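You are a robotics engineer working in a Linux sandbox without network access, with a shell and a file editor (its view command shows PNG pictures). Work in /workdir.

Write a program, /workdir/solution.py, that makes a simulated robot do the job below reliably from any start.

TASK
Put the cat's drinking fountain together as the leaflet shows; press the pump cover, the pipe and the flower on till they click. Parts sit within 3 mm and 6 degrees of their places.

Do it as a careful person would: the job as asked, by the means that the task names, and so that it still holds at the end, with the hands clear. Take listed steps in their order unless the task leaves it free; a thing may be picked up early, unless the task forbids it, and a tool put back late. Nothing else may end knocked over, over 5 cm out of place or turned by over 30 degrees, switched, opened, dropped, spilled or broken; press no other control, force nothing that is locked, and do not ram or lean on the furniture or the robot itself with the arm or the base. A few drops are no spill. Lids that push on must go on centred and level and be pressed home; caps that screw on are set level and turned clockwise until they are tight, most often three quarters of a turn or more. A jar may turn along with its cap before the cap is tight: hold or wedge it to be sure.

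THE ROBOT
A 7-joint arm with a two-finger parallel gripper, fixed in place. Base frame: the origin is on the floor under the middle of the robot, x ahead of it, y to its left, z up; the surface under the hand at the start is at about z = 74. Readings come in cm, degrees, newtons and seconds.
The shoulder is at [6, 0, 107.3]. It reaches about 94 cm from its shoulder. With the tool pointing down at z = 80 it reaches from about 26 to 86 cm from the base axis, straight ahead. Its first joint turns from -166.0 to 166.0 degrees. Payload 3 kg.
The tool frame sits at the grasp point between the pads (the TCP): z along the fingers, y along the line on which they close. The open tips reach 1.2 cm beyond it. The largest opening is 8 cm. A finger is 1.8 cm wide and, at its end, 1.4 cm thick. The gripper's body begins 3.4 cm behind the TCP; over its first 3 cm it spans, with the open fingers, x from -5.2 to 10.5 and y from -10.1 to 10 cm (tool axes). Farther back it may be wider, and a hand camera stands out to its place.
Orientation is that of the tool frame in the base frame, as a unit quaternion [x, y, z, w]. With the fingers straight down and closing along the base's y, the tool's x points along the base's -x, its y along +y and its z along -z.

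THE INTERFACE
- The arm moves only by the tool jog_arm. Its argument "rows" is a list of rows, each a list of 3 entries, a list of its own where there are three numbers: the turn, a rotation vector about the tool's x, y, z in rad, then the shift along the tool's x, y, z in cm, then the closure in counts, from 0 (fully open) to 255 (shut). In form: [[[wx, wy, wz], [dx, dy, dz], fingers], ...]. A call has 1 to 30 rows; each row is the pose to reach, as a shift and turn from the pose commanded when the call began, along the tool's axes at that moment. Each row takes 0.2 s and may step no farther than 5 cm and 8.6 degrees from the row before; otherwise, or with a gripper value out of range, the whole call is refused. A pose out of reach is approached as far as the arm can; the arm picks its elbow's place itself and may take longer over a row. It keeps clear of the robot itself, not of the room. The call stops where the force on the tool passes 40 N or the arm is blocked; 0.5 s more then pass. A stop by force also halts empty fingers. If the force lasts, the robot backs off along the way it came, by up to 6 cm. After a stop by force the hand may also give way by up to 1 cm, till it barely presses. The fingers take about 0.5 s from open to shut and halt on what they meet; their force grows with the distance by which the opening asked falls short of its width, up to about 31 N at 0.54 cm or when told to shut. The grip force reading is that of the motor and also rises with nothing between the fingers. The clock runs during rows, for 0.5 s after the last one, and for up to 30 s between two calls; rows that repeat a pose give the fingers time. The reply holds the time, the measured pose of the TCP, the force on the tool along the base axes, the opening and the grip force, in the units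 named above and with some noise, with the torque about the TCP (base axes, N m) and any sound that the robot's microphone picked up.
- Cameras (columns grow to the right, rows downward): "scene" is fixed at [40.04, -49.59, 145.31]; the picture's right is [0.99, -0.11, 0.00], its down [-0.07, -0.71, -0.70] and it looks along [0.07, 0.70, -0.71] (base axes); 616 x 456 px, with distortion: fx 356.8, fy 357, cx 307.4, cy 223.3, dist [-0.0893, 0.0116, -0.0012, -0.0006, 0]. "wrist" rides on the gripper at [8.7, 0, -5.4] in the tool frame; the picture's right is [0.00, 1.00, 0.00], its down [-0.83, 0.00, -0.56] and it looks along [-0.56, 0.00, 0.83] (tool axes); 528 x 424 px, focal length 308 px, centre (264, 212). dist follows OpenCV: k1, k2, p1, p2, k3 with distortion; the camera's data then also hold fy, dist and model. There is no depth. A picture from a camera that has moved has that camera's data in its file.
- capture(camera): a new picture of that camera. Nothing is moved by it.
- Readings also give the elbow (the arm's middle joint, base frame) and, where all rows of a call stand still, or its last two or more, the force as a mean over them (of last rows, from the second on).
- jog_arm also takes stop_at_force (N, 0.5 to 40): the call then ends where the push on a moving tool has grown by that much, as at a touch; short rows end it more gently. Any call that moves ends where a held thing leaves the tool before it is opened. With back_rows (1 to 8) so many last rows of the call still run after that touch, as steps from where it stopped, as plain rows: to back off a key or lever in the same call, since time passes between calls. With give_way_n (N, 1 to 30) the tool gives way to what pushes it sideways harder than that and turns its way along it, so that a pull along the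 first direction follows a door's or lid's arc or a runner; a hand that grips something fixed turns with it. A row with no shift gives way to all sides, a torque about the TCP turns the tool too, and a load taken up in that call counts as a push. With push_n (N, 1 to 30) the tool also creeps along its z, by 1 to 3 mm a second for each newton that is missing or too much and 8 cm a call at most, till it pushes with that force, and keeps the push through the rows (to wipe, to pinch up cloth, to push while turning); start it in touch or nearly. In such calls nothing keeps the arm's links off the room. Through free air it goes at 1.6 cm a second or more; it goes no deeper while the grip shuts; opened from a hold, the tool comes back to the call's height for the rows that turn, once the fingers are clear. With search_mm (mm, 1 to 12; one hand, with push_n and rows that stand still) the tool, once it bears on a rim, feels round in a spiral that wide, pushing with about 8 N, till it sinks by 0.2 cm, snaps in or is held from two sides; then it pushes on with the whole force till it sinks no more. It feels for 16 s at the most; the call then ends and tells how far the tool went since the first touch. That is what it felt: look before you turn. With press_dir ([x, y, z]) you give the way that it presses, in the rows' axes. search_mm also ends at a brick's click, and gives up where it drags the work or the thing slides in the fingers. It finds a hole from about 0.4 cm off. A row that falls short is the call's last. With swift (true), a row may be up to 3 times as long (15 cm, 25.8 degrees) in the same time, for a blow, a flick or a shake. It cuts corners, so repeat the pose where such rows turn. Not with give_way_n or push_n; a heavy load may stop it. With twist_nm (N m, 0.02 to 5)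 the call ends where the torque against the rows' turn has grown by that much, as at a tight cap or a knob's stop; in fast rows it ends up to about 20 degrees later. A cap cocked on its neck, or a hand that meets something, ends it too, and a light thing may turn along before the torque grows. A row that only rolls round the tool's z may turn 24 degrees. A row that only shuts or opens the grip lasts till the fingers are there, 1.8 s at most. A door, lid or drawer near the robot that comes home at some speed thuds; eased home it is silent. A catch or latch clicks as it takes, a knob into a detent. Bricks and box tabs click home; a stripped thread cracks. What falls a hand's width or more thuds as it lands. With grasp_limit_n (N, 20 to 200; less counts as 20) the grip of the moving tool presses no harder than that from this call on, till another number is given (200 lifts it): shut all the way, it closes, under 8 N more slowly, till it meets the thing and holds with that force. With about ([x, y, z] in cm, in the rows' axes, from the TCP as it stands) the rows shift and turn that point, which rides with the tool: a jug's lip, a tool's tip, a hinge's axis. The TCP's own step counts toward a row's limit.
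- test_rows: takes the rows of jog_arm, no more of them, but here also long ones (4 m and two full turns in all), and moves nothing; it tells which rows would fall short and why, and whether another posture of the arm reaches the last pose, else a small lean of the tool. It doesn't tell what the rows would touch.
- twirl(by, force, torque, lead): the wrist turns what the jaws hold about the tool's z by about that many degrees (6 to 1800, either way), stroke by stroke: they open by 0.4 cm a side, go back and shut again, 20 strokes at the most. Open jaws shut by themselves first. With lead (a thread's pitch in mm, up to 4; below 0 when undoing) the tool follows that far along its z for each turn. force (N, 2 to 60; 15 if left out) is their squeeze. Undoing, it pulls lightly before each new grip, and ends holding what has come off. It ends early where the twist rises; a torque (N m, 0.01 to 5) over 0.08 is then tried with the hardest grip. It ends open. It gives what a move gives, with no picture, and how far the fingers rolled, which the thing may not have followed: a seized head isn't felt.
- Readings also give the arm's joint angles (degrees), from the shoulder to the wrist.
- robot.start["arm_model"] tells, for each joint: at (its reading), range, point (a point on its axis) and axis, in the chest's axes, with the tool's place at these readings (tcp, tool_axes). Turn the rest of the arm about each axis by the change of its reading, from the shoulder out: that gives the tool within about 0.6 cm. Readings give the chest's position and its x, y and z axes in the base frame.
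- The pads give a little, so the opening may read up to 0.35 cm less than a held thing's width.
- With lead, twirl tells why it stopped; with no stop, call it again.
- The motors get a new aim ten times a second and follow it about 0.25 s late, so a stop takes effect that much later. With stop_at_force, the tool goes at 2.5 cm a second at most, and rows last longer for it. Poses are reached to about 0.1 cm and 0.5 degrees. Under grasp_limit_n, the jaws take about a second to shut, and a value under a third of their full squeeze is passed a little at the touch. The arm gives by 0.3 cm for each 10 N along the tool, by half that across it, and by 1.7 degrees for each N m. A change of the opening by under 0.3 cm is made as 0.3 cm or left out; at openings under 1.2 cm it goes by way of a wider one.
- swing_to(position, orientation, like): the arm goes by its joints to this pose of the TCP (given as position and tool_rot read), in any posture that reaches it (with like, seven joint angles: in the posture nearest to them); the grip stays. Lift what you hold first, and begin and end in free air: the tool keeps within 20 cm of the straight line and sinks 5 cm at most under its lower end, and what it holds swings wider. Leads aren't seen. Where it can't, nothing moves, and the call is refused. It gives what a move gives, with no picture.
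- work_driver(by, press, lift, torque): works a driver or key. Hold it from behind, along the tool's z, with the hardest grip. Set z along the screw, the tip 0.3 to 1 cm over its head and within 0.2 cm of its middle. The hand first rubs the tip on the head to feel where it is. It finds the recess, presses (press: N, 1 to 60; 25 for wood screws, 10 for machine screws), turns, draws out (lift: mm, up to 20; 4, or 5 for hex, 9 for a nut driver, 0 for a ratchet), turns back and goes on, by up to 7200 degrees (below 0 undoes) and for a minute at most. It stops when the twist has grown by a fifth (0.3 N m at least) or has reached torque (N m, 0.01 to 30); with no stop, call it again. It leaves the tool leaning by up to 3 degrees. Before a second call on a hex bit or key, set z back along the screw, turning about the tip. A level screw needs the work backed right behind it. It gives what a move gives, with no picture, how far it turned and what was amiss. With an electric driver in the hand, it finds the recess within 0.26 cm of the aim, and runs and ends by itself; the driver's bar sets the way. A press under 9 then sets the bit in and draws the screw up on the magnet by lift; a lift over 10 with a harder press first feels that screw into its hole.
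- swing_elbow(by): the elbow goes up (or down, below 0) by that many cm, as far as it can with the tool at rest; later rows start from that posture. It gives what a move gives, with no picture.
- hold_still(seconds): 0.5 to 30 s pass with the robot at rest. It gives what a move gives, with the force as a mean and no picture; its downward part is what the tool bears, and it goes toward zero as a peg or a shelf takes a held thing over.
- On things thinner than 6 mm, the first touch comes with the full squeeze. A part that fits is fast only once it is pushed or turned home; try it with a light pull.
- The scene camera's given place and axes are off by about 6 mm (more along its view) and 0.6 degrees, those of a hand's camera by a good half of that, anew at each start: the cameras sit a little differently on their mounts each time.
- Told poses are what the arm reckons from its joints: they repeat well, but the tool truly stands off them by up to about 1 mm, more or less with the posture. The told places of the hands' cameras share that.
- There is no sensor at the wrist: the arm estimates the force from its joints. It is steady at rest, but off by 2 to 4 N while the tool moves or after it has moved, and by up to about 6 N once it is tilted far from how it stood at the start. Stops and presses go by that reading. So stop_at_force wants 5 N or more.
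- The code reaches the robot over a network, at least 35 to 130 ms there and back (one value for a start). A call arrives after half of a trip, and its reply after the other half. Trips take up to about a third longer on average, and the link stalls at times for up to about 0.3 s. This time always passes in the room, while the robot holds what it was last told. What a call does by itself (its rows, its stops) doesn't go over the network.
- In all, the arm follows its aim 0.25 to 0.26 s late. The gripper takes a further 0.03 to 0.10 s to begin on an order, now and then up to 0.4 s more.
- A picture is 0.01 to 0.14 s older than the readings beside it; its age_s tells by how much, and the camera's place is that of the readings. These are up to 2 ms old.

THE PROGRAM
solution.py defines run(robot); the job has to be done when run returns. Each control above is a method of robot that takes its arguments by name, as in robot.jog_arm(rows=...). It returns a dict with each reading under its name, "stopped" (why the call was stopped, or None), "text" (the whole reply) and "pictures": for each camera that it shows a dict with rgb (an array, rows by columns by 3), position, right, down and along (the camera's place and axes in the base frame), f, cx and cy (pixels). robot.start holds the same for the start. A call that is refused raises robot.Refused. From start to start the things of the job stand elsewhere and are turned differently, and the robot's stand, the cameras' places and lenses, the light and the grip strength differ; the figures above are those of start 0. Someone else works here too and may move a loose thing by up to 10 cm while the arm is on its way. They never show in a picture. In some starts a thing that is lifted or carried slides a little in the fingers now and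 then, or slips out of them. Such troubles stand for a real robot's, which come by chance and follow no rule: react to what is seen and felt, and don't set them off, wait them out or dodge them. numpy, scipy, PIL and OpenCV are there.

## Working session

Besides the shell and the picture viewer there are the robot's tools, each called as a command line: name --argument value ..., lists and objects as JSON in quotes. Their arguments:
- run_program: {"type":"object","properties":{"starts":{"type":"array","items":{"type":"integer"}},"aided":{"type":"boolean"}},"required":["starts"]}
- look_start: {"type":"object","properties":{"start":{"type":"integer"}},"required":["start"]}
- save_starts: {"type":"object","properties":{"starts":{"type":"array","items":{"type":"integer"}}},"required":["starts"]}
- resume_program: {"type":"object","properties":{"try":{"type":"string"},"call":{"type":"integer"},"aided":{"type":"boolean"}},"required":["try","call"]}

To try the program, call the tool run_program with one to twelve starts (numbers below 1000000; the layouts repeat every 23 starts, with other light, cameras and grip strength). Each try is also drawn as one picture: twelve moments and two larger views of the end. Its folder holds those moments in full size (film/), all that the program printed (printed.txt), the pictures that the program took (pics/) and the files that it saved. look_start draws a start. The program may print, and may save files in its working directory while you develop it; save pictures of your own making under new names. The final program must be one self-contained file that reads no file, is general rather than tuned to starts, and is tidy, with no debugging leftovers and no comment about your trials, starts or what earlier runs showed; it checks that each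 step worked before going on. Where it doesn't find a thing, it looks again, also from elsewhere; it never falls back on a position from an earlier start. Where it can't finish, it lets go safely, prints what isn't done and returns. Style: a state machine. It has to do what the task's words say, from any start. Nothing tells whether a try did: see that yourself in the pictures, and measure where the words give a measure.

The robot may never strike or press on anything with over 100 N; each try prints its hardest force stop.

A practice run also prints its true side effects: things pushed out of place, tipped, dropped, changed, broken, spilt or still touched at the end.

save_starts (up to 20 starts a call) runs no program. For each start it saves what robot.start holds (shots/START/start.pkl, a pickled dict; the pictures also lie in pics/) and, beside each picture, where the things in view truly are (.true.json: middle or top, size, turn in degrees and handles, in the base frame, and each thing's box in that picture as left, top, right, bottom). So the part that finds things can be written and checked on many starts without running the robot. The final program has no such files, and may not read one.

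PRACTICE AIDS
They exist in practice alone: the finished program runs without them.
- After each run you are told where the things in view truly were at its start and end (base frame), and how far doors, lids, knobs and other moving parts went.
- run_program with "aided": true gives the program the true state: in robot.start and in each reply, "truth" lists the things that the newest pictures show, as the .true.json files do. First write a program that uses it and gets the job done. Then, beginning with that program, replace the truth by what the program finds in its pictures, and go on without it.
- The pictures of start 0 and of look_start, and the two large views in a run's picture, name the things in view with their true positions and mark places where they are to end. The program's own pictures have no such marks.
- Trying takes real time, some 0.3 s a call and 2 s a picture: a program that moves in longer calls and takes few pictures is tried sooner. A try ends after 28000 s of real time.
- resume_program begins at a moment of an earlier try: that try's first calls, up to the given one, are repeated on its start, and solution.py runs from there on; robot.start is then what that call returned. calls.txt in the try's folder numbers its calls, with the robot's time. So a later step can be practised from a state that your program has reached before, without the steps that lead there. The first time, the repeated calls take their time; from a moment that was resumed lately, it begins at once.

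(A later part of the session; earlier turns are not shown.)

```bash
cd /workdir && ls && cat build.sh lg.py mont.py && ./build.sh && python -c "import ast;ast.parse(open('solution.py').read())"
```

```text
allparts.pkl
build.sh
cal0.npy
calib0.py
calib1.py
calib2.py
explore1.py
explore2.py
explore3.py
explore4.py
explore5.py
explore6.py
geo.py
geofit.py
layouts.py
lg.py
lib.py
lib2.py
mech1.py
mech2.py
mech3.py
mech4.py
mont.py
off.py
ov.py
pics
runs
rz.py
shots
solution.py
src
src_old
start0
t1.py
t10.py
t11.py
t12.py
t2.py
t3.py
t4.py
t5.py
t6.py
t7.py
t8.py
t9.py
#!/bin/bash
cd /workdir
S="src/a_model.py src/b_vision.py src/c_arm.py src/d_plan.py src/e_job.py"
if [ "$1" = final ]; then cat $S > solution.py
else cat $S src/z_dev.py $1 > solution.py; fi
python -c "import solution" && wc -l solution.py
import pickle,sys,time
exec(''.join(open(f'/workdir/src/{f}.py').read() for f in ('a_model','b_vision','c_arm','d_plan','e_job')))
from mont import mont
np.set_printoptions(precision=2,suppress=True,linewidth=200)
def P(t): return None if t is None else Pose(np.array(t[0]),Rot.from_quat(t[1]))
KIND={'spout':'flower'}
def kind(t): n=t['name'].split()[-1]; return KIND.get(n,n)
def load(run):
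    L=pickle.load(open(f'/workdir/runs/{run}/log.pkl','rb')); V={}
    last=[e for e in L if e[0]=='state'][-1][3]
    for e in L:
        if e[0]=='view':
            d=e[2]; v=View(cv2.imdecode(d['rgb'],1),P(d['cam']),d['f'],d['c'],P(d['tool']),d['gap'],last['white'],last['hue'])
            v.truth=d['truth']; v.n=e[1]; v.state=d['state']; v.step=d['step']; v.held=P(d['held'])
            v.world=World(); v.world.poses={k:P(p) for k,p in d['world'].items()}; V[e[1]]=v
    return L,V
def draw(v,items=(),half=None,sc=1,at=None,gain=1.3):
    im=np.ascontiguousarray(v.rgb[:,:,::-1]); im=(255*(im/255.)**(1/gain)).astype(np.uint8)
    if half:
        u,w=v.project(np.array(at,float)); M=np.array([[-sc,0,(u+half)*sc],[0,-sc,(w+half)*sc]],float); size=(int(2*half*sc),)*2
    else: M=np.array([[-sc,0,527*sc],[0,-sc,423*sc]],float); size=(int(528*sc),int(424*sc))
    im=cv2.warpAffine(im,M,size,flags=cv2.INTER_CUBIC)
    for k,pose,*bl in items:
        s=SHAPES[k]; Q,_=outline(v,s,pose,bl[0] if bl else ())
        if s.dots: Q=np.vstack([Q,*s.dots])
        for q in v.project(pose.apply(Q))@M[:,:2].T+M[:,2]: cv2.circle(im,tuple(np.round(q*8).astype(int)),8,(0,0,255),-1,cv2.LINE_AA,3)
    cv2.putText(im,str(v.n),(4,14),0,0.5,(255,255,0),1)
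    return im
def tr(v,k): return next((t for t in v.truth if kind(t)==k),None)
import sys,cv2,numpy as np
def mont(files,out,cols=3,scale=1.0):
    ims=[cv2.imread(f) if isinstance(f,str) else f for f in files]
    ims=[cv2.resize(i,None,fx=scale,fy=scale,interpolation=cv2.INTER_CUBIC if scale>1 else cv2.INTER_AREA) if scale!=1 else i for i in ims]
    h=max(i.shape[0] for i in ims); w=max(i.shape[1] for i in ims)
    rows=(len(ims)+cols-1)//cols
    M=np.zeros((rows*h,cols*w,3),np.uint8)
    for k,i in enumerate(ims):
        M[k//cols*h:k//cols*h+i.shape[0],k%cols*w:k%cols*w+i.shape[1]]=i
    cv2.imwrite(out,M)
if __name__=='__main__':
    mont(sys.argv[4:],sys.argv[1],int(sys.argv[2]),float(sys.argv[3]))
1884 solution.py
```

run_program --starts '[5,4]' --aided true

```text
start 5: the program ran to its end; ended at 686 s after 411 calls; force stops 0; side effects: none; picture: runs/022_start5/film.png
truly, at the start (base frame, cm): fountain basin middle [58.3, -19.2, 77.9], turned -100.0 degrees; fountain pump middle [55.8, 23.1, 75.6], turned 155.0 degrees; pump impeller middle [45.3, 13.5, 75.6], turned 16.0 degrees; foam ring middle [76.1, -8.7, 75.1], turned -171.0 degrees; filter tray middle [50.9, -44.4, 75.0], turned -171.0 degrees; carbon filter middle [67.2, -60.9, 74.7], turned -53.0 degrees; carbon filter middle [49.6, -65.0, 74.7], turned 45.0 degrees; drinking dish middle [62.6, 3.4, 75.4], turned -104.0 degrees; pump cover middle [68.2, -46.0, 75.5], turned 153.0 degrees; riser pipe middle [82.5, 15.7, 77.7], turned -130.0 degrees; flower spout middle [67.1, -39.1, 75.2], turned 178.0 degrees
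truly, at the end (base frame, cm): fountain basin middle [58.0, -19.3, 77.9], turned -102.0 degrees; drinking dish middle [57.9, -19.2, 82.6], turned -123.0 degrees; flower spout middle [57.9, -19.2, 85.5], turned -167.0 degrees; leaflet middle [91.5, -21.2, 87.3], turned -92.0 degrees
#119 ring: the fingers met something on the way down | #147 ring: the part does not go in | #184 ring: the part does not go in | #411 The fountain is assembled.

start 4: the program ran to its end; ended at 326 s after 196 calls; force stops 0; side effects: none; picture: runs/022_start4/film.png
truly, at the start (base frame, cm): fountain basin middle [61.6, 15.9, 77.9], turned -59.0 degrees; fountain pump middle [70.2, 53.7, 75.6], turned -15.0 degrees; pump impeller middle [54.5, 43.6, 75.6], turned -109.0 degrees; foam ring middle [29.4, 43.0, 75.1], turned -37.0 degrees; filter tray middle [72.2, -2.2, 75.0], turned 11.0 degrees; carbon filter middle [66.1, -23.6, 74.7], turned 27.0 degrees; carbon filter middle [80.3, -15.3, 74.7], turned -86.0 degrees; drinking dish middle [44.7, 30.9, 75.4], turned -69.0 degrees; pump cover middle [74.5, 22.9, 75.5], turned 34.0 degrees; riser pipe middle [49.0, 52.7, 77.7], turned -57.0 degrees; flower spout middle [87.3, 2.0, 75.2], turned -160.0 degrees
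truly, at the end (base frame, cm): fountain basin middle [61.6, 15.9, 77.9], turned -59.0 degrees; fountain pump middle [61.6, 15.8, 76.2], turned -38.0 degrees; pump impeller middle [61.6, 15.8, 77.2], turned -154.0 degrees; foam ring middle [29.4, 43.0, 75.1], turned -37.0 degrees; filter tray middle [72.2, -2.2, 75.0], turned 11.0 degrees; carbon filter middle [66.1, -23.6, 74.7], turned 27.0 degrees; carbon filter middle [80.3, -15.3, 74.7], turned -86.0 degrees; drinking dish middle [44.7, 30.9, 75.4], turned -69.0 degrees; pump cover middle [74.5, 22.9, 75.5], turned 34.0 degrees; riser pipe middle [49.0, 52.7, 77.7], turned -57.0 degrees; flower spout middle [87.3, 2.0, 75.2], turned -160.0 degrees; leaflet middle [91.4, 29.0, 87.3], turned -65.0 degrees
#100 cover: the part is no longer between the fingers | #113 cover: the part is no longer between the fingers | #126 cover: the part is no longer between the fingers | #136 cover: the part is no longer between the fingers | #149 cover: the part is no longer between the fingers | #159 cover: the part is no longer between the fingers | #171 cover: the part is no longer between the fingers | #182 cover: the part is no longer between the fingers | #195 cover: the part is no longer between the fingers | #196 Not done: cover, ring, pipe, tray, filter 1, filter 2, dish, flower
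```

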